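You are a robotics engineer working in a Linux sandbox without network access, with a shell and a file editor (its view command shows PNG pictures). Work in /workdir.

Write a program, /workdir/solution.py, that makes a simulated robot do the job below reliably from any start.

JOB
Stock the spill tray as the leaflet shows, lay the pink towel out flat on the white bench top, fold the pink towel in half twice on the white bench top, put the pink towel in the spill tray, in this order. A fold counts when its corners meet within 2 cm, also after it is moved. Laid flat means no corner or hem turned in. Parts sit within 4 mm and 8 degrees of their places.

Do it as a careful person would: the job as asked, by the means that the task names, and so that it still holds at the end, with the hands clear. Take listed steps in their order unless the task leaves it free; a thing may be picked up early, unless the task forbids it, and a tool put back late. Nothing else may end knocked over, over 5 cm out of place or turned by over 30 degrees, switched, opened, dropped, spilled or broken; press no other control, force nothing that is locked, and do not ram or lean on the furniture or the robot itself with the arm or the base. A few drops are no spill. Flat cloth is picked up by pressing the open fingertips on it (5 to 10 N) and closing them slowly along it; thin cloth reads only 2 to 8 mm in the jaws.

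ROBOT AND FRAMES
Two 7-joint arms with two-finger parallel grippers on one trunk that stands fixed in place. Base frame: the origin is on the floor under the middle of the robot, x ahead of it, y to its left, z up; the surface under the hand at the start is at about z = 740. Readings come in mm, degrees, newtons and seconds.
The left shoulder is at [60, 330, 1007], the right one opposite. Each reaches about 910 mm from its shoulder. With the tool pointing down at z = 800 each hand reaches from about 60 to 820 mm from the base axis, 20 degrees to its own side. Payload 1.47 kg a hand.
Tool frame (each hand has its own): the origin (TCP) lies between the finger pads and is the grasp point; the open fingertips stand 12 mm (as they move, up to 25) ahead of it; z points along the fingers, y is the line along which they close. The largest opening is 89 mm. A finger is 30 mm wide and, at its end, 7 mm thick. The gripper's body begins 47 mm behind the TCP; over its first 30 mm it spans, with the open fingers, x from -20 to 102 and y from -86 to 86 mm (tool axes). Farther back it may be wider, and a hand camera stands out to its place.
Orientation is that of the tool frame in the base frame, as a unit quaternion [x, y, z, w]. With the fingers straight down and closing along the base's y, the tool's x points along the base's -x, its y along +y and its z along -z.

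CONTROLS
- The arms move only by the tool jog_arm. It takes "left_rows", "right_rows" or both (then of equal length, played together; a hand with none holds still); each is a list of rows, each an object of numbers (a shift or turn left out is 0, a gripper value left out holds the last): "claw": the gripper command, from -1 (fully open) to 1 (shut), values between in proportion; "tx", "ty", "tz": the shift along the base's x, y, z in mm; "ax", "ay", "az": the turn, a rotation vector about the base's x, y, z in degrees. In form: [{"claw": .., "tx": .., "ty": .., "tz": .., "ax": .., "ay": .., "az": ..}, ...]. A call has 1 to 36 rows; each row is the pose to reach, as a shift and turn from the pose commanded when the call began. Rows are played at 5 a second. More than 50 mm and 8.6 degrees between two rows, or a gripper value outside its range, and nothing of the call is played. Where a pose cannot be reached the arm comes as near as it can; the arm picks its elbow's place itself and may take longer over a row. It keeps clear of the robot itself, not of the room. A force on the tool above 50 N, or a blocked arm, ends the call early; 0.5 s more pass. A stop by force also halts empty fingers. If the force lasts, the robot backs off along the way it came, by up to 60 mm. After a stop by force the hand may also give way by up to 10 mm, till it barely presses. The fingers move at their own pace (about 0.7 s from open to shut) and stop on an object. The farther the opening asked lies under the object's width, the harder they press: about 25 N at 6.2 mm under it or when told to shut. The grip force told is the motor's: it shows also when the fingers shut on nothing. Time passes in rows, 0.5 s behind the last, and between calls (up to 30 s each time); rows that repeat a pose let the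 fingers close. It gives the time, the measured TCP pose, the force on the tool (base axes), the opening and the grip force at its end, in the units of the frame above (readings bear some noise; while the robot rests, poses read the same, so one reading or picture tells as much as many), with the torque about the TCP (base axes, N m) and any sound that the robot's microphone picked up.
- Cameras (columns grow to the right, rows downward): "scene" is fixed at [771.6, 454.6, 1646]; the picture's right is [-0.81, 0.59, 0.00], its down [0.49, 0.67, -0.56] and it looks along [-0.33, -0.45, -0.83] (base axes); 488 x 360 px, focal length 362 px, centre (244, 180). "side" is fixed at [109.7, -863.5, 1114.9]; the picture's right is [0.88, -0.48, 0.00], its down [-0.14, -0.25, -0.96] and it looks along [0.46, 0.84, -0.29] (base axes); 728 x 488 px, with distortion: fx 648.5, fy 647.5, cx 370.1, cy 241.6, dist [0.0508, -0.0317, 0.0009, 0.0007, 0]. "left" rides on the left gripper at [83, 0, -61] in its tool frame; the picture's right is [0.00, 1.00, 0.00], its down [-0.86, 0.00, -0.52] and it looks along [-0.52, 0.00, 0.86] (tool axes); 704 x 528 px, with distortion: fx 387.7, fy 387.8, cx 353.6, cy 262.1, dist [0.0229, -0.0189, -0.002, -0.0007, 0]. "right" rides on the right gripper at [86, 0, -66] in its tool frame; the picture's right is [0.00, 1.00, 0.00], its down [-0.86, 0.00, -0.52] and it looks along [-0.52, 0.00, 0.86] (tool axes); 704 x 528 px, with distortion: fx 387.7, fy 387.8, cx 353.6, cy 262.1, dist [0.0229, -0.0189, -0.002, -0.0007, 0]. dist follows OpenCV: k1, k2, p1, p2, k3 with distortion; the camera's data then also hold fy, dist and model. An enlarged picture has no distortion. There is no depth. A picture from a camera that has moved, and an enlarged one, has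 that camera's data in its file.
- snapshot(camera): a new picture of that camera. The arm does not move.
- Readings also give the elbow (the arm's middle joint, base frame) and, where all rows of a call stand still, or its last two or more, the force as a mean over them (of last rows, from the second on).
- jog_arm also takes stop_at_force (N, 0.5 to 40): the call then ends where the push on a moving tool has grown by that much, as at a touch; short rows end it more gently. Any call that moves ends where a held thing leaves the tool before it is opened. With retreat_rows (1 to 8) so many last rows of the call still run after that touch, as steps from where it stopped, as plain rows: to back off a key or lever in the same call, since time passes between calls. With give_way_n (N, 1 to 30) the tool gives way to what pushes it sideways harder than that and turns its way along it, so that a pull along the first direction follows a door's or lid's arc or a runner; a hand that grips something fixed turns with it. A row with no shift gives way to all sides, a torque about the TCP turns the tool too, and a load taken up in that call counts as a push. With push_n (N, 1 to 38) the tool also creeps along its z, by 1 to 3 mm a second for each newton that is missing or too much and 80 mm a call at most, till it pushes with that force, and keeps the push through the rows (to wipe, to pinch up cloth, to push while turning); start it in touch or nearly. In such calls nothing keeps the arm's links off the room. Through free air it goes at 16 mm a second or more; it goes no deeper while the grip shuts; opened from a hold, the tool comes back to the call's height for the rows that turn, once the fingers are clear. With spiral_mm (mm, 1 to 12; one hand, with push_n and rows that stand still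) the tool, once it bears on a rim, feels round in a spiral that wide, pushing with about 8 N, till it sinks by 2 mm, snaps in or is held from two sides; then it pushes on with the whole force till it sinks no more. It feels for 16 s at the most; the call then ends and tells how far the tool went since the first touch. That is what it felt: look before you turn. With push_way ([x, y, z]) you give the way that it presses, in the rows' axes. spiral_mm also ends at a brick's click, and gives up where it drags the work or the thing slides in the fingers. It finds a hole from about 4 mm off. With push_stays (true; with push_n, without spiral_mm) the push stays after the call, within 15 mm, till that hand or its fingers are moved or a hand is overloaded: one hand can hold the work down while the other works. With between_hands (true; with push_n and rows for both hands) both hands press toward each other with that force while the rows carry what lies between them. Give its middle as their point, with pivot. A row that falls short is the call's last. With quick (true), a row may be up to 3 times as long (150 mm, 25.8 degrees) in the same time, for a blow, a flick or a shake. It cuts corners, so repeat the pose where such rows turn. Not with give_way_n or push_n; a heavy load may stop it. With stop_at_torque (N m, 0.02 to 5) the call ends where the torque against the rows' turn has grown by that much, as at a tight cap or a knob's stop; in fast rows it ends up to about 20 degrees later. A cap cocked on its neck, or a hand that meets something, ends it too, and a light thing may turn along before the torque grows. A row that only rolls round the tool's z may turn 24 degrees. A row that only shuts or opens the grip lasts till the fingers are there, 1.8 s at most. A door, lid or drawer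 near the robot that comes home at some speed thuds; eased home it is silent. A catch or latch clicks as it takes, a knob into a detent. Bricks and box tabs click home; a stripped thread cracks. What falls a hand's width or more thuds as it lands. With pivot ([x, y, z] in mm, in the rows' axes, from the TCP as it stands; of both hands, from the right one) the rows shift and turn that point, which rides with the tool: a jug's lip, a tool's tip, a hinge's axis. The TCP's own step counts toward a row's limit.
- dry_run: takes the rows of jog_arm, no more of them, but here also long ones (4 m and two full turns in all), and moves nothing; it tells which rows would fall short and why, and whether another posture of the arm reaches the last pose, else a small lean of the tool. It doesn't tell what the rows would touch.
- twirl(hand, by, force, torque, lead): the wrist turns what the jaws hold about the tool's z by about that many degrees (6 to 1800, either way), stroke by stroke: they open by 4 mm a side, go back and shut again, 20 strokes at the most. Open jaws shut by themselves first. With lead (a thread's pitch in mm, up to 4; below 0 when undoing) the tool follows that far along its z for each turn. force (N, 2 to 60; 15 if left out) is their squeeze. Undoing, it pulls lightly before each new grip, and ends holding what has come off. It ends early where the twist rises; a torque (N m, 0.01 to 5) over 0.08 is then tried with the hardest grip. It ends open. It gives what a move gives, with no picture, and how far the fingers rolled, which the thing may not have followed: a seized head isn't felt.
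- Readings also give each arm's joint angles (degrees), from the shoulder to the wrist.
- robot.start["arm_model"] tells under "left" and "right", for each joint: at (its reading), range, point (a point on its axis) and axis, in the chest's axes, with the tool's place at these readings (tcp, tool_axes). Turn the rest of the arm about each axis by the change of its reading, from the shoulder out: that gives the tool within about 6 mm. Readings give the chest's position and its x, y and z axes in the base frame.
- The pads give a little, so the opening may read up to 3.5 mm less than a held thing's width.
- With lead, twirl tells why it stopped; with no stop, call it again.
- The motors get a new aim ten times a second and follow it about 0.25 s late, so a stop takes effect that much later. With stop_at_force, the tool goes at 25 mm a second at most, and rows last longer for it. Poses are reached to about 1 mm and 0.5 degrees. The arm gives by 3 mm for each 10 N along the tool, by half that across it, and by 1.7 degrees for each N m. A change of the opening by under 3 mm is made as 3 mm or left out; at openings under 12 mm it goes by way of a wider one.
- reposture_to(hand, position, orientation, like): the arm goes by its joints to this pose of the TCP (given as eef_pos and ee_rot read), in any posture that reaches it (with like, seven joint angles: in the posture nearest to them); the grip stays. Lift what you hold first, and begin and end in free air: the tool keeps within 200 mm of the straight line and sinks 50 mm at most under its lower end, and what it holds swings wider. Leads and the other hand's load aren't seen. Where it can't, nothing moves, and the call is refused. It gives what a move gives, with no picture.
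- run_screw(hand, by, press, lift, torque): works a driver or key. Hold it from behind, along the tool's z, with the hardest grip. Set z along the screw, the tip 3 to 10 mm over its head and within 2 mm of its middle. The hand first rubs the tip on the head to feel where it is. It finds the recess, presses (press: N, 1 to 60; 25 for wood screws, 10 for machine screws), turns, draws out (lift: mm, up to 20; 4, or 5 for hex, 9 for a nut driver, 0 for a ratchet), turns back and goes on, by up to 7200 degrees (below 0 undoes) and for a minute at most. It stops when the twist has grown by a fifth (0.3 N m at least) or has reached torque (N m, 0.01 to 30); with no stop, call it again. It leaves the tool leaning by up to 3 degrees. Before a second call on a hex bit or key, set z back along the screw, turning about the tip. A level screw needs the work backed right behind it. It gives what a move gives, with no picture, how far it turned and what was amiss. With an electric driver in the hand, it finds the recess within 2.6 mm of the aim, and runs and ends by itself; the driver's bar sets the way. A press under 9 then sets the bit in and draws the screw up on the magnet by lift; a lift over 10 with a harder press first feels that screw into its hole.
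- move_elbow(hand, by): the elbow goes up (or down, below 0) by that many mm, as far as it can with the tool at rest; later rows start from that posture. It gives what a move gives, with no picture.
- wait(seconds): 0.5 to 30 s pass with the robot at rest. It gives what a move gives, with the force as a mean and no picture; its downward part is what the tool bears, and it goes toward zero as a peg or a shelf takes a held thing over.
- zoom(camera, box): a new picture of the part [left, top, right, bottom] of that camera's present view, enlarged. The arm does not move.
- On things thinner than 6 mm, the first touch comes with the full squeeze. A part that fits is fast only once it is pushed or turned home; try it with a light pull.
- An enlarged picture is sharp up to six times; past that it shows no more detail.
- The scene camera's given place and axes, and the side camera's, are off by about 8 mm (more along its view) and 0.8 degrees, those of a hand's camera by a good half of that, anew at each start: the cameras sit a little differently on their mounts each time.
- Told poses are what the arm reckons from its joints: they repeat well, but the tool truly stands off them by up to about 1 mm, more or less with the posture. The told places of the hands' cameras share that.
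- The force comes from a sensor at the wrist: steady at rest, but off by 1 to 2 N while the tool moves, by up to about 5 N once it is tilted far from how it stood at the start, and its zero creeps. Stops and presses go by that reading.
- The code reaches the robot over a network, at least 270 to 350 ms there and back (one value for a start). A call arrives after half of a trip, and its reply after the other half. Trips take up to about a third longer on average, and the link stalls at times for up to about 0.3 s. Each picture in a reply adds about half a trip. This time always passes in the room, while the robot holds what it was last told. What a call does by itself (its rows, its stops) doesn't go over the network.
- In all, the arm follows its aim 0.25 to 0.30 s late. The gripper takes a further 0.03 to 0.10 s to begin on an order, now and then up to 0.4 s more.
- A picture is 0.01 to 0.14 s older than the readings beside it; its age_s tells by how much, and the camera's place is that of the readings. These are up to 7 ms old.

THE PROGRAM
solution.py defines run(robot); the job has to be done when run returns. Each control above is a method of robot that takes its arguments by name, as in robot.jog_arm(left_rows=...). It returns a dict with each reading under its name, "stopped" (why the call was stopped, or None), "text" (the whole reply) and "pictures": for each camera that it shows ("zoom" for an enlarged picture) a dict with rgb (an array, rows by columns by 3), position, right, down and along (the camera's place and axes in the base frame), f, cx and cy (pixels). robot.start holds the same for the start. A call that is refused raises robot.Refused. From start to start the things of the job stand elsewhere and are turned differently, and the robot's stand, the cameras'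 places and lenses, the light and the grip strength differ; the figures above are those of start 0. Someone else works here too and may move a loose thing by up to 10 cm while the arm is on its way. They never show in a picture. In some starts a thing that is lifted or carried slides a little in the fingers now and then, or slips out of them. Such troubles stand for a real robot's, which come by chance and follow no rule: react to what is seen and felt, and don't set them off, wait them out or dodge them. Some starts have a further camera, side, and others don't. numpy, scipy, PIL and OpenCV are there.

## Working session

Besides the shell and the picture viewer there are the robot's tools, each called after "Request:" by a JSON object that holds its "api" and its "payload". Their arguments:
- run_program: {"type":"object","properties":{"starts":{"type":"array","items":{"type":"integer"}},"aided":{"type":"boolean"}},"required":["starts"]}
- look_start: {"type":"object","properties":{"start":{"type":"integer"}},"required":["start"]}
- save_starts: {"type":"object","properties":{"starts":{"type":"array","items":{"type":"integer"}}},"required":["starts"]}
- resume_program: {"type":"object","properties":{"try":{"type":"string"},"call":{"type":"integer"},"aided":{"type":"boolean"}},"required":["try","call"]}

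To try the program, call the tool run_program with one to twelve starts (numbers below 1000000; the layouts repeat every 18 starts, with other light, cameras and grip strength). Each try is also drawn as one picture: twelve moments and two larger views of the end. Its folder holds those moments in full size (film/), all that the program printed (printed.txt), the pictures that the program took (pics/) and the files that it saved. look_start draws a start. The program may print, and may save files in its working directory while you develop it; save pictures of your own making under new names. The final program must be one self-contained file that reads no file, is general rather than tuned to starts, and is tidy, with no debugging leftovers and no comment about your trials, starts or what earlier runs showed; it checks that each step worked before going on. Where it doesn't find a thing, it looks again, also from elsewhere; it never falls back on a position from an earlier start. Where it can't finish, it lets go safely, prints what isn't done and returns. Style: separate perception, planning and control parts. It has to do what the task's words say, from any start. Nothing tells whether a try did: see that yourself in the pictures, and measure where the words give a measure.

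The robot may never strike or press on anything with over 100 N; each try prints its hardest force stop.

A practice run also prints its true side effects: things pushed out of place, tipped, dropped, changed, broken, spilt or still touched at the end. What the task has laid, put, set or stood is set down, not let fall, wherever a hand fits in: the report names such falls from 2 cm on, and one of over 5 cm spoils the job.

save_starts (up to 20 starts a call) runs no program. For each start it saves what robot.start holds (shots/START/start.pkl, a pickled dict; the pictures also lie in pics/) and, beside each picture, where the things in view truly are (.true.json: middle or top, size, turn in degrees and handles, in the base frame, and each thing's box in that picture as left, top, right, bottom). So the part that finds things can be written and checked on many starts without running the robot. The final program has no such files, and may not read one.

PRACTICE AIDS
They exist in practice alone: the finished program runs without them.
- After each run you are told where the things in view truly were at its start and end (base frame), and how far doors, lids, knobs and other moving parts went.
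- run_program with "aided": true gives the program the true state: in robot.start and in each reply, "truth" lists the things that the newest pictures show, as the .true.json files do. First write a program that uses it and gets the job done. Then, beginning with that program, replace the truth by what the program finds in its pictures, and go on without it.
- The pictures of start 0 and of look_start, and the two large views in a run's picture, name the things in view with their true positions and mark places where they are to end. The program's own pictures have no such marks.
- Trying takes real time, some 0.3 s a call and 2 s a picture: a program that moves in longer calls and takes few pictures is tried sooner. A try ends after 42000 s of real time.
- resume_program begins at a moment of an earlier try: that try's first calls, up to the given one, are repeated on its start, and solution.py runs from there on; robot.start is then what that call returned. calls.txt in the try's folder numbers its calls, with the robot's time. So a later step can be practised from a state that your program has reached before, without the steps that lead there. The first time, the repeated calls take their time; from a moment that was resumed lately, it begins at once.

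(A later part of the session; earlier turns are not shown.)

```bash
cd /workdir && cat src/a_geometry.py src/m_control.py src/e_cloth.py
```

```text
"""Stock the spill tray, spread the pink towel, fold it twice and put it in the tray.

Parts: geometry, perception, planning, control, and the job that ties them together.
Units are mm, degrees and newtons, in the robot's base frame.
"""
import itertools
from dataclasses import dataclass, field, replace

import cv2
import numpy as np
from scipy import ndimage
from scipy.optimize import least_squares
from scipy.spatial import ConvexHull, cKDTree
from scipy.spatial.transform import Rotation

# ======================================================================================
# Geometry
# ======================================================================================

BENCH_Z = 740.0
HANDS = ("left", "right")
SIDE = {"left": 1.0, "right": -1.0}
OTHER = {"left": "right", "right": "left"}
FINGERS_DOWN = np.diag([-1.0, 1.0, -1.0])
UP = np.array([0.0, 0.0, 1.0])


class Trouble(Exception):
    """A step could not be done."""


def heading(degrees):
    return np.array([np.cos(np.radians(degrees)), np.sin(np.radians(degrees))])


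def bearing(vector):
    return float(np.degrees(np.arctan2(vector[1], vector[0])))


def wrap(angle, period=360.0):
    return (angle + period / 2) % period - period / 2


def norm(vector):
    return float(np.linalg.norm(vector))


def unit(vector):
    return np.asarray(vector, float) / max(norm(vector), 1e-9)


def across(vector):
    return np.array([-vector[1], vector[0]])


def turn2(degrees):
    c, s = heading(degrees)
    return np.array([[c, -s], [s, c]])


def turn3(rotvec_degrees):
    return Rotation.from_rotvec(np.radians(rotvec_degrees)).as_matrix()


def turn_onto(first, second):
    """The smallest turn that takes one direction onto another."""
    axis = np.cross(first, second)
    return turn3(unit(axis) * np.degrees(np.arctan2(norm(axis), first @ second)))


def at_height(xy, z):
    """Plane points, one or many, raised to the height z."""
    xy = np.asarray(xy, float)[..., :2]
    return np.concatenate([xy, np.broadcast_to(np.asarray(z, float)[..., None], xy.shape[:-1] + (1,))], -1)


def rectangle(size, centre=(0.0, 0.0)):
    return np.array([[-1, -1], [1, -1], [1, 1], [-1, 1]]) * np.asarray(size, float) / 2 + centre


def circle(diameter, centre=(0.0, 0.0), count=32):
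    return heading(np.arange(count) * 360.0 / count).T * diameter / 2 + centre


def outside_by(polygon, points):
    """Signed distance of plane points from a convex, anticlockwise polygon (below 0 inside)."""
    points = np.atleast_2d(points)[:, :2]
    edges = np.roll(polygon, -1, 0) - polygon
    offsets = points[:, None] - polygon[None]
    share = np.clip((offsets * edges).sum(-1) / np.maximum((edges ** 2).sum(-1), 1e-9), 0, 1)
    distance = np.linalg.norm(offsets - share[..., None] * edges, axis=-1).min(1)
    inside = (edges[:, 0] * offsets[..., 1] - edges[:, 1] * offsets[..., 0] >= 0).all(1)
    return np.where(inside, -distance, distance)


@dataclass(frozen=True)
class Place:
    """Where a thing stands on the bench."""
    xy: np.ndarray
    yaw: float = 0.0

    def to_base(self, local):
        local = np.asarray(local, float)
        return np.concatenate([local[..., :2] @ turn2(self.yaw).T + self.xy, local[..., 2:]], -1)

    def to_local(self, points):
        points = np.asarray(points, float)
        return np.concatenate([(points[..., :2] - self.xy) @ turn2(self.yaw), points[..., 2:]], -1)


class Rigid:
    """Something with a place, pos, and its own axes, the columns of axes."""

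    def to_base(self, local):
        return np.asarray(local, float) @ self.axes.T + self.pos

    def to_local(self, points):
        return (np.asarray(points, float) - self.pos) @ self.axes

    def relative(self, frame):
        return Frame(self.to_local(frame.pos), self.axes.T @ frame.axes)

    def carrying(self, frame):
        return Frame(self.to_base(frame.pos), self.axes @ frame.axes)


@dataclass(frozen=True)
class Frame(Rigid):
    """An item's pose, in the base frame or a hand's: pos is its foot, and its z runs to its top."""
    pos: np.ndarray
    axes: np.ndarray

    @property
    def is_upright(self):
        return self.axes[2, 2] > 0.9

    @property
    def yaw(self):
        return bearing(self.axes[:, 0 if self.is_upright else 2])


@dataclass(frozen=True)
class Pose(Rigid):
    """A hand's pose.

    yaw is the way its camera faces, counted without wrapping as the wrist winds up; lean is
    the level direction that the fingers are swung toward, its length being the angle.
    """
    pos: np.ndarray
    yaw: float
    lean: np.ndarray = field(default_factory=lambda: np.zeros(2))

    @property
    def axes(self):
        return turn3([self.lean[1], -self.lean[0], 0.0]) @ turn3(self.yaw * UP) @ FINGERS_DOWN

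    @staticmethod
    def from_axes(pos, axes, near_yaw):
        fingers = axes[:, 2]
        lean = unit(fingers[:2]) * np.degrees(np.arctan2(norm(fingers[:2]), -fingers[2]))
        yaw = bearing(-(turn3([-lean[1], lean[0], 0.0]) @ axes)[:, 0])
        return Pose(np.array(pos, float), near_yaw + wrap(yaw - near_yaw), lean)

    def shifted(self, shift):
        return replace(self, pos=self.pos + np.append(shift, [0.0] * (3 - len(shift))))

    def at_z(self, z):
        return replace(self, pos=at_height(self.pos, z))

    def toward(self, other, share):
        return Pose(self.pos + share * (other.pos - self.pos), self.yaw + share * (other.yaw - self.yaw),
                    self.lean + share * (other.lean - self.lean))


def turn_between(first, second):
    return float(np.hypot(second.yaw - first.yaw, norm(second.lean - first.lean)))


class View:
    """A picture with its camera's model. white is how that camera sees white, and mount is its error:
    a turn and a shift in its own axes."""

    def __init__(self, picture, white, mount=None, hand_pose=None, opening=None):
        self.rgb = np.ascontiguousarray(picture["rgb"], np.uint8)
        self.white, self.hand_pose, self.opening = white, hand_pose, opening
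        self.told_axes = Rotation.from_matrix(
            np.array([picture["right"], picture["down"], picture["along"]], float).T).as_matrix()
        self.told_position = np.array(picture["position"], float)
        self.matrix = np.array([[picture["f"], 0, picture["cx"] - 0.5],
                                [0, picture.get("fy", picture["f"]), picture["cy"] - 0.5], [0, 0, 1.0]])
        self.distortion = np.array(picture.get("dist", np.zeros(5)), float)
        self.set_mount(np.zeros(6) if mount is None else mount)

    def set_mount(self, mount):
        self.mount = np.array(mount, float)
        self.axes = self.told_axes @ turn3(mount[:3])
        self.position = self.told_position + self.told_axes @ mount[3:]

    def project(self, points):
        """Pixels of base points; points behind or far beside the camera land far outside the picture."""
        local = (np.asarray(points, float) - self.position) @ self.axes
        depth = np.maximum(local[..., 2], 1e-3)
        x, y = np.clip(local[..., 0] / depth, -20, 20), np.clip(local[..., 1] / depth, -20, 20)
        k1, k2, p1, p2, k3 = self.distortion
        r2 = np.minimum(x * x + y * y, 2.0)
        radial = 1 + r2 * (k1 + r2 * (k2 + r2 * k3))
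        u = x * radial + 2 * p1 * x * y + p2 * (r2 + 2 * x * x)
        v = y * radial + 2 * p2 * x * y + p1 * (r2 + 2 * y * y)
        return np.stack([u, v], -1) * np.diag(self.matrix)[:2] + self.matrix[:2, 2]

    def rays(self, pixels):
        pixels = np.asarray(pixels, float)
        flat = cv2.undistortPoints(pixels.reshape(-1, 1, 2), self.matrix, self.distortion).reshape(pixels.shape)
        return at_height(flat, 1.0) @ self.axes.T

    def on_level(self, pixels, z):
        """Where the rays through these pixels meet the height z."""
        rays = self.rays(pixels)
        return self.position + rays * ((z - self.position[2]) / np.minimum(rays[..., 2:], -1e-6))

    def shows(self, pixels, margin=2.0):
        rows, columns = self.rgb.shape[:2]
        return ((pixels[..., 0] >= margin) & (pixels[..., 0] <= columns - 1 - margin)
                & (pixels[..., 1] >= margin) & (pixels[..., 1] <= rows - 1 - margin))

    def pixel_size(self, point):
        """Millimetres that one pixel covers at this point."""
        return float((np.asarray(point) - self.position) @ self.axes[:, 2]) / self.matrix[0, 0]


def sample(image, pixels):
    """Image values between pixels, for an array of pixel places of shape (a, b, 2)."""
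    return cv2.remap(image, pixels.astype(np.float32), None, cv2.INTER_LINEAR, borderMode=cv2.BORDER_CONSTANT)


# ======================================================================================
# Control
# ======================================================================================

FULL_OPENING = 89.0
ROWS_PER_SECOND = 5.0
ROWS_PER_CALL = 36
TURN_PER_ROW = 8.0
TURN_PER_CALL = 140.0
FELL_SHORT = "the arm fell short"


def claw_for(opening):
    return float(np.clip(1 - 2 * opening / FULL_OPENING, -1, 1))


class Rig:
    """The robot's arms, grippers and cameras, in terms of poses and views."""

    def __init__(self, robot):
        self.robot = robot
        self.reading = robot.start
        self.mounts = {hand: np.zeros(6) for hand in HANDS}
        self.whites = {}

    def call(self, control, **arguments):
        reply = getattr(self.robot, control)(**arguments)
        if "left_eef_pos" in reply:
            self.reading = reply
        return reply

    def pose(self, hand):
        pos = np.array(self.reading[f"{hand}_eef_pos"], float)
        axes = Rotation.from_quat(self.reading[f"{hand}_ee_rot"]).as_matrix()
        forearm = bearing(pos - self.reading[f"{hand}_elbow"])
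        wound = forearm + SIDE[hand] * (self.reading[f"{hand}_joint angles"][6] + 180.0)
        return Pose.from_axes(pos, axes, wound)

    def opening(self, hand):
        return self.reading[f"{hand}_opening"]

    def force(self, hand):
        return np.array(self.reading.get(f"{hand}_mean force", self.reading[f"{hand}_ft_force"]), float)

    def look(self, camera):
        picture = self.call("snapshot", camera=camera)["pictures"][camera]
        white = self.whites.setdefault(camera, white_of(picture["rgb"]))
        if camera in HANDS:
            return View(picture, white, self.mounts[camera], self.pose(camera), self.opening(camera))
        return View(picture, white)

    @staticmethod
    def row(start, pose, opening=None):
        turn = np.degrees(Rotation.from_matrix(pose.axes @ start.axes.T).as_rotvec())
        row = dict(zip(("tx", "ty", "tz", "ax", "ay", "az"), map(float, np.append(pose.pos - start.pos, turn))))
        if opening is not None:
            row["claw"] = claw_for(opening)
        return row

    def follow(self, paths, speed=220.0, openings=None, **options):
        """Take one or both hands through their waypoints, in step. Returns why it stopped early, or None."""
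        openings = openings or {}
        last = {hand: self.pose(hand) for hand in paths}
        steps = []
        for waypoints in zip(*paths.values()):
            goal = dict(zip(paths, waypoints))
            count = max(rows_between(last[hand], goal[hand], speed) for hand in paths)
            steps += [{h: last[h].toward(goal[h], (k + 1) / count) for h in paths} for k in range(count)]
            last = goal
        while steps:
            start = {hand: self.pose(hand) for hand in paths}
            count = 1
            while count < min(len(steps), ROWS_PER_CALL) and all(
                    turn_between(start[h], steps[count][h]) < TURN_PER_CALL for h in paths):
                count += 1
            rows = {f"{h}_rows": [self.row(start[h], step[h], openings.get(h)) for step in steps[:count]]
                    for h in paths}
            stopped = self.call("jog_arm", **rows, **options)["stopped"]
            if stopped:
                return stopped
            if not all(self.is_at(hand, steps[count - 1][hand], 12.0) for hand in paths):
                return FELL_SHORT
            steps = steps[count:]
        return None

    def move(self, hand, *waypoints, opening=None, **options):
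        return self.follow({hand: waypoints}, openings={hand: opening}, **options)

    def play(self, paths, openings, repeat=1):
        """Go through poses that lie close together, each with its own opening and for so many rows."""
        self.call("jog_arm", **{f"{hand}_rows": [self.row(self.pose(hand), pose, opening)
                                                 for pose, opening in zip(poses, openings) for _ in range(repeat)]
                                for hand, poses in paths.items()})

    def settle(self, hand, pose, tolerance=0.4):
        """Go the last little way to a pose."""
        for _ in range(2):
            if norm(self.pose(hand).pos - pose.pos) > tolerance:
                self.move(hand, pose, pose)

    def is_at(self, hand, pose, tolerance=6.0):
        now = self.pose(hand)
        return norm(now.pos - pose.pos) < tolerance and turn_between(now, pose) < 4

    def grip(self, openings):
        self.call("jog_arm", **{f"{hand}_rows": [{"claw": claw_for(opening)}] * 2 for hand, opening in openings.items()})

    def open_slowly(self, hands, opening):
        self.call("jog_arm", **{f"{hand}_rows": [{"claw": claw_for(step)} for step in np.linspace(
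            min(self.opening(hand) + 10, opening), opening, 5)] for hand in hands})

    def press(self, hands, openings, push, drifts=None):
        """Keep these hands pushing along their fingers while they go through the openings.
        A hand's drift is its level shift for each millimetre that it has opened."""
        def row(hand, opening):
            shift = max(opening - self.opening(hand), 0.0) * drifts[hand] if drifts else np.zeros(2)
            return {"claw": claw_for(opening), "tx": float(shift[0]), "ty": float(shift[1])}

        self.call("jog_arm", push_n=push, **{f"{hand}_rows": [row(hand, step) for step in openings] for hand in hands})

    def reposture(self, hand, pose):
        """Go by the joints, into the posture with the elbow up and the forearm untwisted."""
        outward = bearing(pose.pos - SHOULDER[hand])
        like = [-SIDE[hand] * outward, -15.0, 0.0, 110.0, 0.0, 85.0, SIDE[hand] * (pose.yaw - outward) - 180.0]
        try:
            self.call("reposture_to", hand=hand, position=[float(v) for v in pose.pos], like=[float(v) for v in like],
                      orientation=[float(v) for v in Rotation.from_matrix(pose.axes).as_quat()])
        except self.robot.Refused:
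            self.move(hand, pose)


def rows_between(first, second, speed):
    turns = Rotation.from_matrix([first.toward(second, share).axes for share in np.linspace(0, 1, 13)])
    fastest = 12 * np.degrees((turns[1:] * turns[:-1].inv()).magnitude().max())
    return int(np.ceil(max(norm(second.pos - first.pos) * ROWS_PER_SECOND / speed, fastest / TURN_PER_ROW, 1.0)))



# ======================================================================================
# Perception: the towel
# ======================================================================================

OUTLINE_STEP = 2.0
# Size and allowed misfit of the towel when flat, folded once and folded twice.
TOWEL_SHAPES = (((TOWEL_LONG, TOWEL_SHORT), (11.0, 16.0, 15.0)),
                ((TOWEL_LONG + 3, TOWEL_SHORT / 2 + 3), (18.0, 14.0, 26.0)),
                ((TOWEL_LONG / 2 + 4, TOWEL_SHORT / 2 + 4), (34.0, 18.0, 26.0)))


@dataclass(frozen=True)
class Tip:
    """A spot where the towel's outline juts out; doubt grows as it looks less like one of its own corners."""
    xy: np.ndarray
    inward: np.ndarray
    doubt: float


@dataclass(frozen=True)
class Cloth:
    """The towel's outline from above, evenly spaced and anticlockwise; seen is False where it may go on unseen."""
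    outline: np.ndarray
    seen: np.ndarray

    @property
    def is_whole(self):
        return self.seen.mean() > 0.985

    @property
    def middle(self):
        return middle_of(self.outline)

    @property
    def cover(self):
        return area_of(self.outline) / (TOWEL_LONG * TOWEL_SHORT)

    def tips(self):
        def angles(length):
            before, after = (np.roll(self.outline, int(side * length / OUTLINE_STEP), 0) - self.outline
                             for side in (1, -1))
            ways = [np.degrees(np.arctan2(leg[:, 1], leg[:, 0])) for leg in (before, after)]
            return (ways[0] - ways[1]) % 360, ways[1]

        (near, _), (middle, onward), (far, _) = angles(10), angles(28), angles(70)
        peaks = (middle < 140) & (middle == ndimage.minimum_filter1d(middle, 25, mode="wrap")) & self.seen
        doubts = np.maximum(near - 100, 0) / 10 + np.abs(middle - 88) / 20 + np.abs(far - 88) / 30
        return [Tip(self.outline[k], heading(onward[k] + middle[k] / 2), float(doubts[k]))
                for k in np.flatnonzero(peaks)]

    def corners(self):
        """Its four outermost points, anticlockwise, the first two being the ends of a long side."""
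        box = cv2.boxPoints(cv2.minAreaRect(self.outline.astype(np.float32)))
        along = unit(max(box[1] - box[0], box[2] - box[1], key=norm))
        return self.outline[np.argmax(self.outline @ (rectangle((2, 2)) @ [along, across(along)]).T, 0)]

    def misfit(self, size):
        """By how much it differs from a rectangle of this size: in its sides, its straightness and its diagonals."""
        corners = self.corners()
        sides = np.linalg.norm(np.roll(corners, -1, 0) - corners, axis=1)
        return (np.abs(sides - np.tile(size, 2)).max(), np.abs(outside_by(corners, self.outline)).max(),
                abs(norm(corners[0] - corners[2]) - norm(corners[1] - corners[3])))

    def has_folds(self, count):
        """Whether it has the shape of the towel lying flat, or folded in half so many times."""
        size, slack = TOWEL_SHAPES[count]
        if count == 0 and (self.cover < 0.96 or sum(tip.doubt < 3.6 for tip in self.tips()) < 4):
            return False
        return bool(np.all(np.less(self.misfit(size), slack)))

    def side_facing(self, way):
        """The corners, beginning with the ends of the side that faces that way."""
        turns = [np.roll(self.corners(), -k, 0) for k in range(4)]
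        return max(turns, key=lambda corners: unit(corners[0] + corners[1] - corners[2] - corners[3]) @ way)

    def edge_near(self, xy, outward):
        """The point of the outline that lies on the line through xy in that direction."""
        offsets = self.outline - xy
        near = (np.abs(offsets @ across(outward)) < 12) & (np.abs(offsets @ outward) < 45)
        return xy + outward * (np.median(offsets[near] @ outward) if near.any() else 0.0)

    def midway(self, xy, way, half):
        """The point half way between the two edges that lie about so far from xy, that way and the other."""
        return (self.edge_near(xy + half * way, way) + self.edge_near(xy - half * way, -way)) / 2

    def shift_from(self, earlier, around):
        """How far the outline around a spot lies from an earlier one; None if it is not the same there."""
        points = self.outline[self.seen & (np.linalg.norm(self.outline - around, axis=1) < 110)]
        if len(points) < 25:
            return None
        shifts = LevelMap((-16, -16), (17, 17), 1.0).points.reshape(-1, 2)
        misses = np.minimum(cKDTree(earlier.outline).query(points[None] - shifts[:, None])[0], 10).mean(1)
        best = np.argmin(misses + 0.02 * np.linalg.norm(shifts, axis=1))
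        return shifts[best] if misses[best] < 5.5 and norm(shifts[best]) < 14 else None


def towel_mask(view):
    mask = cv2.morphologyEx(tint_mask(view, PINK).astype(np.uint8), cv2.MORPH_OPEN, np.ones((2, 2)))
    return cv2.morphologyEx(mask, cv2.MORPH_CLOSE, np.ones((3, 3)))


def spot_cloth(view, thickness=TOWEL_LAYER, level=BENCH_Z):
    """The towel in a picture, or None. Its outline is the foot of its near edges and the top of its far ones."""
    contours = cv2.findContours(towel_mask(view), cv2.RETR_EXTERNAL, cv2.CHAIN_APPROX_NONE)[0]
    if not contours:
        return None
    pixels = max(contours, key=cv2.contourArea)[:, 0].astype(float)
    feet, tops = (view.on_level(pixels, level + z)[:, :2] for z in (TOWEL_LAYER / 2, thickness - TOWEL_LAYER / 2))
    if not 50 ** 2 < area_of(feet) < 1000 ** 2:
        return None
    onward = ndimage.gaussian_filter1d(feet, 4, axis=0, order=1, mode="wrap")
    points = np.where(((across(onward.T).T * (feet - view.position[:2])).sum(1) < 0)[:, None], tops, feet)
    points = ndimage.gaussian_filter1d(points, 1, axis=0, mode="wrap")
    lengths = np.cumsum(np.linalg.norm(points - np.roll(points, 1, 0), axis=1))
    x, y, seen = (np.interp(np.arange(0, lengths[-1], OUTLINE_STEP), lengths, values, period=lengths[-1])
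                  for values in (*points.T, clear_pixels(view, pixels, 2)))
    return Cloth(np.stack([x, y], 1), seen > 0.99)
```

```bash
cd /workdir && cat src/h_plan.py src/p_bench.py
```

```text
# ======================================================================================
# Planning: what is where, reach and clearance
# ======================================================================================

SHOULDER = {hand: np.array([60.0, 330.0 * SIDE[hand], 1007.0]) for hand in HANDS}
ARM_SPAN = (150.0, 634.0)
WRIST_BEHIND_TCP, WRIST_OFFSET = 247.0, 76.0
CAMERA_IN_TOOL = np.array([85.0, 0.0, -63.0])
HIGH_Z = 1100.0
ROOM_TO_SLIDE = 30.0


@dataclass
class World:
    """What is known of the things on the bench."""
    tray: Place = None
    leaflet: Place = None
    front_x: float = None
    towel: np.ndarray = None
    loose: dict = field(default_factory=dict)
    stocked: list = field(default_factory=list)

    @property
    def well(self):
        return self.tray.to_base(rectangle(WELL_SIZE, WELL_CENTRE))

    def pocket(self, item):
        """The item's pose when it is seated."""
        return Frame(self.tray.to_base([item.pocket_x, POCKET_Y, TRAY_FLOOR]), turn3(self.tray.yaw * UP))

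    def stocked_solids(self):
        return [self.pocket(item).to_base(item_solid(item)) for item in self.stocked]

    def solids(self, but=(), towel=True, tray=True):
        found = [frame.to_base(item_solid(item)) for item, frame in self.loose.items() if item not in but]
        found += self.stocked_solids() + [self.leaflet.to_base(leaflet_solid())]
        if tray:
            found += tray_parts(self.tray)
        if towel and self.towel is not None:
            found.append(prism(self.towel, BENCH_Z, BENCH_Z + 60))
        return found

    def levels_at(self, xy):
        """The heights at which a thing about here could rest; none if it is off the bench or out of reach."""
        if (xy[0] < self.front_x - 25 or min(norm(xy - SHOULDER[hand][:2]) for hand in HANDS) > 880
                or outside_by(rectangle(LEAFLET_FOOT), self.leaflet.to_local(xy))[0] < -15):
            return []
        on_tray = self.tray.to_local(xy)
        if outside_by(rectangle(TRAY_SIZE), on_tray)[0] < 0:
            return [TRAY_FLOOR] + [TRAY_TOP] * int(on_tray[1] > 35)
        if self.towel is not None and outside_by(self.towel, xy)[0] < -15:
            return [BENCH_Z, BENCH_Z + 20, BENCH_Z + 40]
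        return [BENCH_Z]


class Obstacles:
    def __init__(self, solids):
        self.faces = [np.unique(ConvexHull(solid).equations.round(4), axis=0) for solid in solids]

    def gap(self, points):
        """The least distance from these points to any obstacle, or a little less."""
        points = np.reshape(points, (-1, 3))
        return min((float((points @ f[:, :3].T + f[:, 3]).max(1).min()) for f in self.faces), default=np.inf)


class Relief:
    """How high a point has to be, over each spot of the bench, to keep a margin from all that stands there."""

    def __init__(self, solids, margin=18.0):
        self.grid = LevelMap((-200, -1100), (1300, 1100), margin / 3)
        self.tops = np.full(self.grid.points.shape[:2], BENCH_Z + margin)
        disc = cv2.getStructuringElement(cv2.MORPH_ELLIPSE, (7, 7))
        for solid in solids:
            near = cv2.dilate(self.grid.fill(hull_of(solid[:, :2])).astype(np.uint8), disc) > 0
            faces = ConvexHull(solid).equations
            faces = faces[faces[:, 2] > 0.1]
            tops = ((margin - faces[:, 3] - self.grid.points[near] @ faces[:, :2].T) / faces[:, 2]).min(1)
            self.tops[near] = np.maximum(self.tops[near], tops)

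    def lift(self, points):
        """How far these points have to rise, all together, to be clear."""
        cells = np.clip(np.round(self.grid.to_cells(points)).astype(int), 0, np.array(self.tops.shape[::-1]) - 1)
        return float((self.tops[cells[..., 1], cells[..., 0]] - points[..., 2]).max())


def block(xs, ys, zs, spacing=15.0):
    axes = [np.linspace(low, high, int(np.ceil(abs(high - low) / spacing)) + 1) for low, high in (xs, ys, zs)]
    return np.stack(np.meshgrid(*axes), -1).reshape(-1, 3)


def hand_points(opening):
    """Points that fill a hand, in its tool frame."""
    half = opening / 2
    parts = [block((-20, 20), (-half - 42, half + 42), (-77, -47)), block((60, 104), (-24, 24), (-85, -47)),
             block((-65, 65), (-65, 65), (-300, -90), 33.0)]
    for side in (-1, 1):
        parts.append(block((-15, 15), (side * half, side * (half + 11)), (-20, fingertip_lead(opening))))
        parts.append(block((-15, 15), (side * half, side * (half + 26)), (-47, -25)))
    return np.vstack(parts)


def in_reach(hand, pose):
    fingers = pose.axes[:, 2]
    to_shoulder = SHOULDER[hand] - (pose.pos - WRIST_BEHIND_TCP * fingers)
    along = to_shoulder @ fingers
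    span = np.hypot(along, norm(to_shoulder - along * fingers) - WRIST_OFFSET)
    return ARM_SPAN[0] < span < ARM_SPAN[1]


def middle_yaw(hand, xy):
    """The yaw at which the wrist has the most play."""
    return bearing(np.asarray(xy)[:2] - SHOULDER[hand][:2]) + SIDE[hand] * 172.0


def wound(hand, xy, yaw):
    """This yaw as the wrist would count it at that place."""
    return middle_yaw(hand, xy) + wrap(yaw - middle_yaw(hand, xy))


def can_take(hand, pose):
    return in_reach(hand, pose) and abs(pose.yaw - middle_yaw(hand, pose.pos)) < 152.0


def route(hand, start, goal, world, opening, load=None, but=()):
    """Waypoints from one pose to another: up, across at the lowest clear height, and down.

    A load is kept high enough to slide in the fingers, over the bench, and round tall things if that is not far.
    """
    relief = Relief(world.solids(but))
    shares = np.linspace(0, 1, 41)
    turned = [start.toward(goal, share).axes for share in shares]
    offsets = np.array([hand_points(opening) @ axes.T for axes in turned])
    if load is not None:
        offsets = np.hstack([offsets, [load @ axes.T - ROOM_TO_SLIDE * UP for axes in turned]])
    way = (goal.pos - start.pos)[:2]
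    best = (np.inf, None)
    for aside in (0,) if load is None else (0, 50, -50, 100, -100, 160, -160, 220, -220):
        via = start.toward(goal, 0.5).shifted(aside * across(unit(way)))
        track = np.array([np.interp(shares, [0, 0.5, 1], [start.pos[k], via.pos[k], goal.pos[k]]) for k in (0, 1)]).T
        z = relief.lift(offsets + at_height(track, 0.0)[:, None])
        cost = 5 * z + np.hypot(norm(way), 2 * aside)
        if cost < best[0] and (aside == 0 or in_reach(hand, via.at_z(z)) and via.pos[0] > world.front_x + 50):
            best = (cost, [pose.at_z(max(z, pose.pos[2])) for pose in (start, via, goal)])
    return [drawn_in(hand, pose) for pose in best[1]] + [goal]


def drawn_in(hand, pose):
    """The pose, moved level toward the shoulder until the arm reaches it."""
    way = unit((SHOULDER[hand] - pose.pos)[:2])
    for shift in np.arange(0.0, 400.0, 5.0):
        if in_reach(hand, pose.shifted(shift * way)):
            return pose.shifted(shift * way)
    return pose


def viewing(hand, point, height, yaw, aside=0.0, slant=17.0):
    """A pose whose camera is that high over the point and has it in the clear part of its picture."""
    forward = heading(yaw)
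    eye = np.asarray(point)[:2] - height * np.tan(np.radians(slant)) * forward + aside * across(forward)
    pos = at_height(eye + CAMERA_IN_TOOL[0] * forward, point[2] + height + CAMERA_IN_TOOL[2])
    return drawn_in(hand, Pose(pos, wound(hand, pos, yaw)))


def aiming(hand, pos, point, twist=0.0, slant=17.0):
    """A pose at pos that leans toward a far point, to have it in the clear part of its picture."""
    way = np.asarray(point) - pos
    lean = max(np.degrees(np.arctan2(norm(way[:2]) + 60.0, 60.0 - way[2])) - slant, 0.0)
    return drawn_in(hand, Pose(np.array(pos, float), wound(hand, pos, bearing(way) + twist), lean * unit(way[:2])))


# ======================================================================================
# Planning: moving the items
# ======================================================================================

LOOK_BACK = 115.0
LEANS = (0, 10, -10, 18, -18, 26, -26, 34, 42)


@dataclass(frozen=True)
class Grasp:
    """A hand's pose on an item; held is the item's pose in the tool frame."""
    hand: str
    pose: Pose
    width: float
    held: Frame
    cost: float = 0.0

    @property
    def opening(self):
        return min(self.width + 34.0, 89.0)

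    def backed_off(self, distance):
        return self.pose.shifted(-distance * self.pose.axes[:, 2])

    def pose_for(self, frame, near_yaw):
        """The hand's pose that brings the held item to this pose."""
        axes = frame.axes @ self.held.axes.T
        return Pose.from_axes(frame.pos - axes @ self.held.pos, axes, near_yaw)


def upright_holds(item, frame, leans):
    """Place, yaw, lean, width and cost of each way to hold an upright item."""
    if item.is_round:
        sides = [(yaw, item.size[0]) for yaw in np.arange(0.0, 360.0, 15.0)]
    else:
        sides = [(frame.yaw + 90 * k, item.size[(k + 1) % 2]) for k in range(4)]
    return [(frame.to_base((item.grip_height + abs(lean) / 4) * UP), yaw, lean, width, abs(lean) + 10 * (lean < 0))
            for (yaw, width), lean in itertools.product(sides, leans)]


def lying_holds(item, frame):
    """The same for a lying item: from its top end at a slant, to stand it up, or else from above, to turn it."""
    level = frame.to_base(item_solid(item))[:, 2].min()
    width = item.size[-1 if abs(frame.axes[2, 0]) > 0.7 else 0]
    ways = [(0.62, 0, -52, 0), (0.62, 0, -44, 10)]
    ways += [(share, turn, lean, 100 - lean / 3 + 50 * abs(share - 0.5))
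             for share in (0.3, 0.5, 0.66) for turn in (0, 180) for lean in (0, -15, -30)]
    spots = [frame.to_base(way[0] * item.height * UP) for way in ways]
    return [(at_height(spot, max(spot[2], level + 30)), frame.yaw + turn, lean, width, cost)
            for spot, (_, turn, lean, cost) in zip(spots, ways)]


def grasps(world, hand, item, frame, for_pocket=False):
    """Ways for a hand to take an item, best first; for the pocket, only those from straight above that fit it."""
    hard = Obstacles(world.solids(but=[item], towel=False))
    soft = Obstacles(world.solids(but=[item]))
    if frame.is_upright:
        holds = upright_holds(item, frame, (0,) if for_pocket else LEANS)
    else:
        holds = [] if for_pocket else lying_holds(item, frame)
    found = []
    for pos, yaw, lean, width, cost in holds:
        pose = Pose(pos, wound(hand, pos, yaw), lean * heading(yaw))
        grasp = Grasp(hand, pose, width, pose.relative(frame))
        if for_pocket and width != item.size[-1]:
            continue
        if not all(can_take(hand, p) for p in (pose, pose.shifted(60 * UP), grasp.backed_off(LOOK_BACK))):
            continue
        swept = np.array([grasp.backed_off(d).to_base(hand_points(grasp.opening)) for d in (0, 30, 70, LOOK_BACK)])
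        gap = hard.gap(swept)
        if gap > 4:
            cost += 2 * max(25 - gap, 0) + max(10 - soft.gap(swept), 0) + abs(pose.yaw - middle_yaw(hand, pos)) / 40
            found.append(replace(grasp, cost=cost))
    return sorted(found, key=lambda grasp: grasp.cost)


def pocket_pose(world, item):
    """The right hand's pose with the item seated: fingers across the rack, camera where it has most room."""
    pos = world.pocket(item).to_base(item.grip_height * UP)
    obstacles = Obstacles(world.solids(but=[item], towel=False, tray=False))
    options = []
    for turn in (180.0, 0.0):
        pose = Pose(pos, wound("right", pos, world.tray.yaw + turn))
        if can_take("right", pose):
            options.append((obstacles.gap(pose.to_base(hand_points(item.size[-1] + 16))), pose))
    if not options:
        raise Trouble(f"the pocket of the {item.name} is out of reach")
    return max(options, key=lambda option: min(option[0], 7.0))[1]


def relay_poses(world, item, grasp):
    """Poses that set the held item down free on the bench, within the right hand's reach, best first.

    It is set upright if the hand can lean that far, and else laid with its top toward that hand's shoulder.
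    """
    axes = grasp.pose.carrying(grasp.held).axes
    righting = turn_onto(axes[:, 2], UP)
    can_stand = (righting @ grasp.pose.axes)[2, 2] < -0.62
    others = [hull_of(solid[:, :2]) for solid in world.solids(but=[item], tray=False) + [tray_solid(world.tray)]]
    spots = LevelMap((world.front_x + 70, -420), (720, 330), 20.0).points.reshape(-1, 2)
    room = np.min([outside_by(outline, spots) for outline in others], 0) - (item.radius if can_stand else 90)
    way = np.linalg.norm(spots - grasp.pose.pos[:2], axis=1)
    obstacles = Obstacles(world.solids(but=[item], towel=False))
    points = hand_points(grasp.opening)
    for index in np.argsort(way / 12 - np.minimum(room, 75)):
        xy = spots[index]
        if room[index] < 15 or not in_reach("right", Pose(at_height(xy + 12 * unit(xy), 940.0), 0.0)):
            continue
        first = 0.0 if can_stand else bearing(SHOULDER["right"][:2] - xy) - bearing(axes[:, 2])
        for turn in first + np.array([0, -30, 30, -60, 60, -90, 90]):
            goal = resting(item, xy, turn3(turn * UP) @ (righting @ axes if can_stand else axes))
            pose = grasp.pose_for(goal, middle_yaw(grasp.hand, xy))
            if (can_take(grasp.hand, pose) and in_reach(grasp.hand, pose.shifted(100 * UP))
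                    and pose.to_base(points)[:, 2].min() > BENCH_Z + 2
                    and obstacles.gap([pose.shifted(z * UP).to_base(points) for z in (0, 50, 100)]) > 12):
                yield pose
                break

# ======================================================================================
# The job: getting about and looking round
# ======================================================================================

def parking(hand):
    return Pose(np.array([340.0, 480.0 * SIDE[hand], HIGH_Z]), 200.0 * SIDE[hand])


class Worker:
    """Joins the rig and what is known of the bench."""

    def __init__(self, robot):
        self.rig = Rig(robot)
        self.world = World()

    def go(self, hand, goal, opening=None, load=None, but=()):
        """Take a hand to a pose, clear of all that is known. Returns why it stopped early, or None."""
        self.park(OTHER[hand])
        if load is None and self.rig.pose(hand).pos[2] > HIGH_Z - 10:
            self.swing_over(hand, goal)
        for last_try in (False, True):
            waypoints = route(hand, self.rig.pose(hand), goal, self.world, max(opening or 0.0, self.rig.opening(hand)),
                              load, but)
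            stopped = self.rig.move(hand, *waypoints, opening=opening, speed=220.0 if load is None else 110.0)
            if stopped != FELL_SHORT or last_try:
                return stopped
            self.swing_over(hand, goal)

    def swing_over(self, hand, goal):
        """Come to high above a pose, in the arm's easiest posture."""
        self.rise(hand)
        self.rig.reposture(hand, drawn_in(hand, goal.at_z(max(HIGH_Z, goal.pos[2]))))

    def rise(self, hand):
        pose = self.rig.pose(hand)
        if pose.pos[2] < HIGH_Z - 10:
            self.rig.move(hand, drawn_in(hand, pose.at_z(min(pose.pos[2] + 100, HIGH_Z))),
                          drawn_in(hand, pose.at_z(HIGH_Z)))

    def park(self, hand):
        if not self.rig.is_at(hand, parking(hand)):
            self.rise(hand)
            self.rig.reposture(hand, parking(hand))

    def look_from_above(self, hand, pose):
        self.park(OTHER[hand])
        self.rise(hand)
        if self.rig.is_at(hand, parking(hand)) or self.rig.move(hand, pose, opening=FULL_OPENING):
            self.rig.reposture(hand, pose)
        if self.rig.opening(hand) < FULL_OPENING - 5:
            self.rig.grip({hand: FULL_OPENING})
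        return self.rig.look(hand)

    def find_tray(self):
        """The tray's rough place, seen from above; the scene camera tells where to look first."""
        hint = self.world.tray or spot_tray(self.rig.look("scene"))
        spots = ([hint.xy] if hint else []) + [np.array([480.0, y]) for y in (-300.0, -30.0, -560.0)]
        for _ in range(7):
            xy = spots.pop(0) if spots else np.array([480.0, -300.0])
            middle = at_height(xy, TRAY_TOP)
            view = self.look_from_above("right", viewing("right", middle, 430, middle_yaw("right", middle), slant=25))
            tray = spot_tray(view)
            if tray is not None and norm(tray.xy - xy) < 50:
                return fit_tray([view], tray, hiding=replace(self.world, tray=tray).stocked_solids())[0]
            if tray is not None:
                spots.insert(0, tray.xy)
        raise Trouble("the tray was not found")

    def calibrate_right(self):
        """See the tray from all round with the right hand, which gives its place and the camera's mount."""
        for _ in range(3):
            tray = self.find_tray()
            middle = at_height(tray.xy, TRAY_TOP)
            views = [self.look_from_above("right", viewing("right", middle, height,
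                                                           middle_yaw("right", middle) + turn, aside, slant))
                     for turn, height, aside, slant in ((-125, 420, 110, 20), (-45, 350, -90, 18),
                                                        (45, 430, -120, 24), (125, 350, 90, 18))]
            places = [place for place in (spot_tray(view, tray) for view in views) if place is not None]
            if len(places) < 3:
                continue
            rough = Place(np.median([p.xy for p in places], 0),
                          tray.yaw + np.median([wrap(p.yaw - tray.yaw) for p in places]))
            tray, mount, share = fit_tray(views, rough, free_mount=True)
            if share > 0.5:
                self.world.tray, self.rig.mounts["right"] = tray, mount
                return views
        raise Trouble("the tray could not be measured")

    def calibrate_left(self):
        """The left camera's mount, from the tray's known place."""
        middle = at_height(self.world.tray.xy, TRAY_TOP)
        views = [self.look_from_above("left", aiming("left", middle + shift, middle, twist, slant))
                 for shift, twist, slant in (([-30, 260, 330], 22, 20), ([-90, 170, 290], -22, 20))]
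        rough = spot_tray(views[-1], self.world.tray)
        if rough is not None and norm(rough.xy - self.world.tray.xy) < 22:
            _, mount, share = fit_tray(views, self.world.tray, place_doubt=0.0, free_mount=True)
            if share > 0.45:
                self.rig.mounts["left"] = mount
                return views
        return None

    def survey(self):
        """Calibrate the hand cameras and find everything on the bench."""
        for hand in HANDS:
            self.park(hand)
        for _ in range(3):
            views = self.calibrate_right()
            more = self.calibrate_left()
            if more:
                break
        else:
            raise Trouble("the left camera could not be calibrated")
        views += more + self.sweep("left") + [self.rig.look("scene")]
        self.world.leaflet = spot_leaflet(views, self.world.tray)
        self.world.front_x = spot_front_edge(views[:-1], self.world.tray)
        if self.world.leaflet is None or self.world.front_x is None:
            raise Trouble("the leaflet or the bench's edge was not found")
        self.note_things(views)

    def sweep(self, hand):
        """Pictures of a hand's half of the bench."""
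        views = []
        for y in (170.0, 460.0):
            pos = np.array([540.0, SIDE[hand] * y, 1130.0])
            views.append(self.look_from_above(hand, drawn_in(hand, Pose(pos, SIDE[hand] * 270.0))))
        return views

    def note_things(self, views, items=KIT, fallen=False):
        """Take the towel and these items to be where most of the pictures agree that they are."""
        world = self.world
        cloths = [cloth for cloth in map(spot_cloth, views) if cloth is not None and cloth.is_whole]
        if cloths:
            world.towel = hull_of(cloths[0].outline)
        for item in items:
            votes = [(score ** 3 * (1.0 if view.hand_pose else 0.5), index, frame) for index, view in enumerate(views)
                     for score, frame in spot_item(view, item, world.levels_at, fallen)[:3] if score > 0.55]
            support = [weight + sum({i: w for w, i, f in reversed(votes) if norm(f.pos - frame.pos) < 40}.values())
                       for weight, _, frame in votes]
            if votes:
                world.loose[item] = votes[int(np.argmax(support))][2]
```

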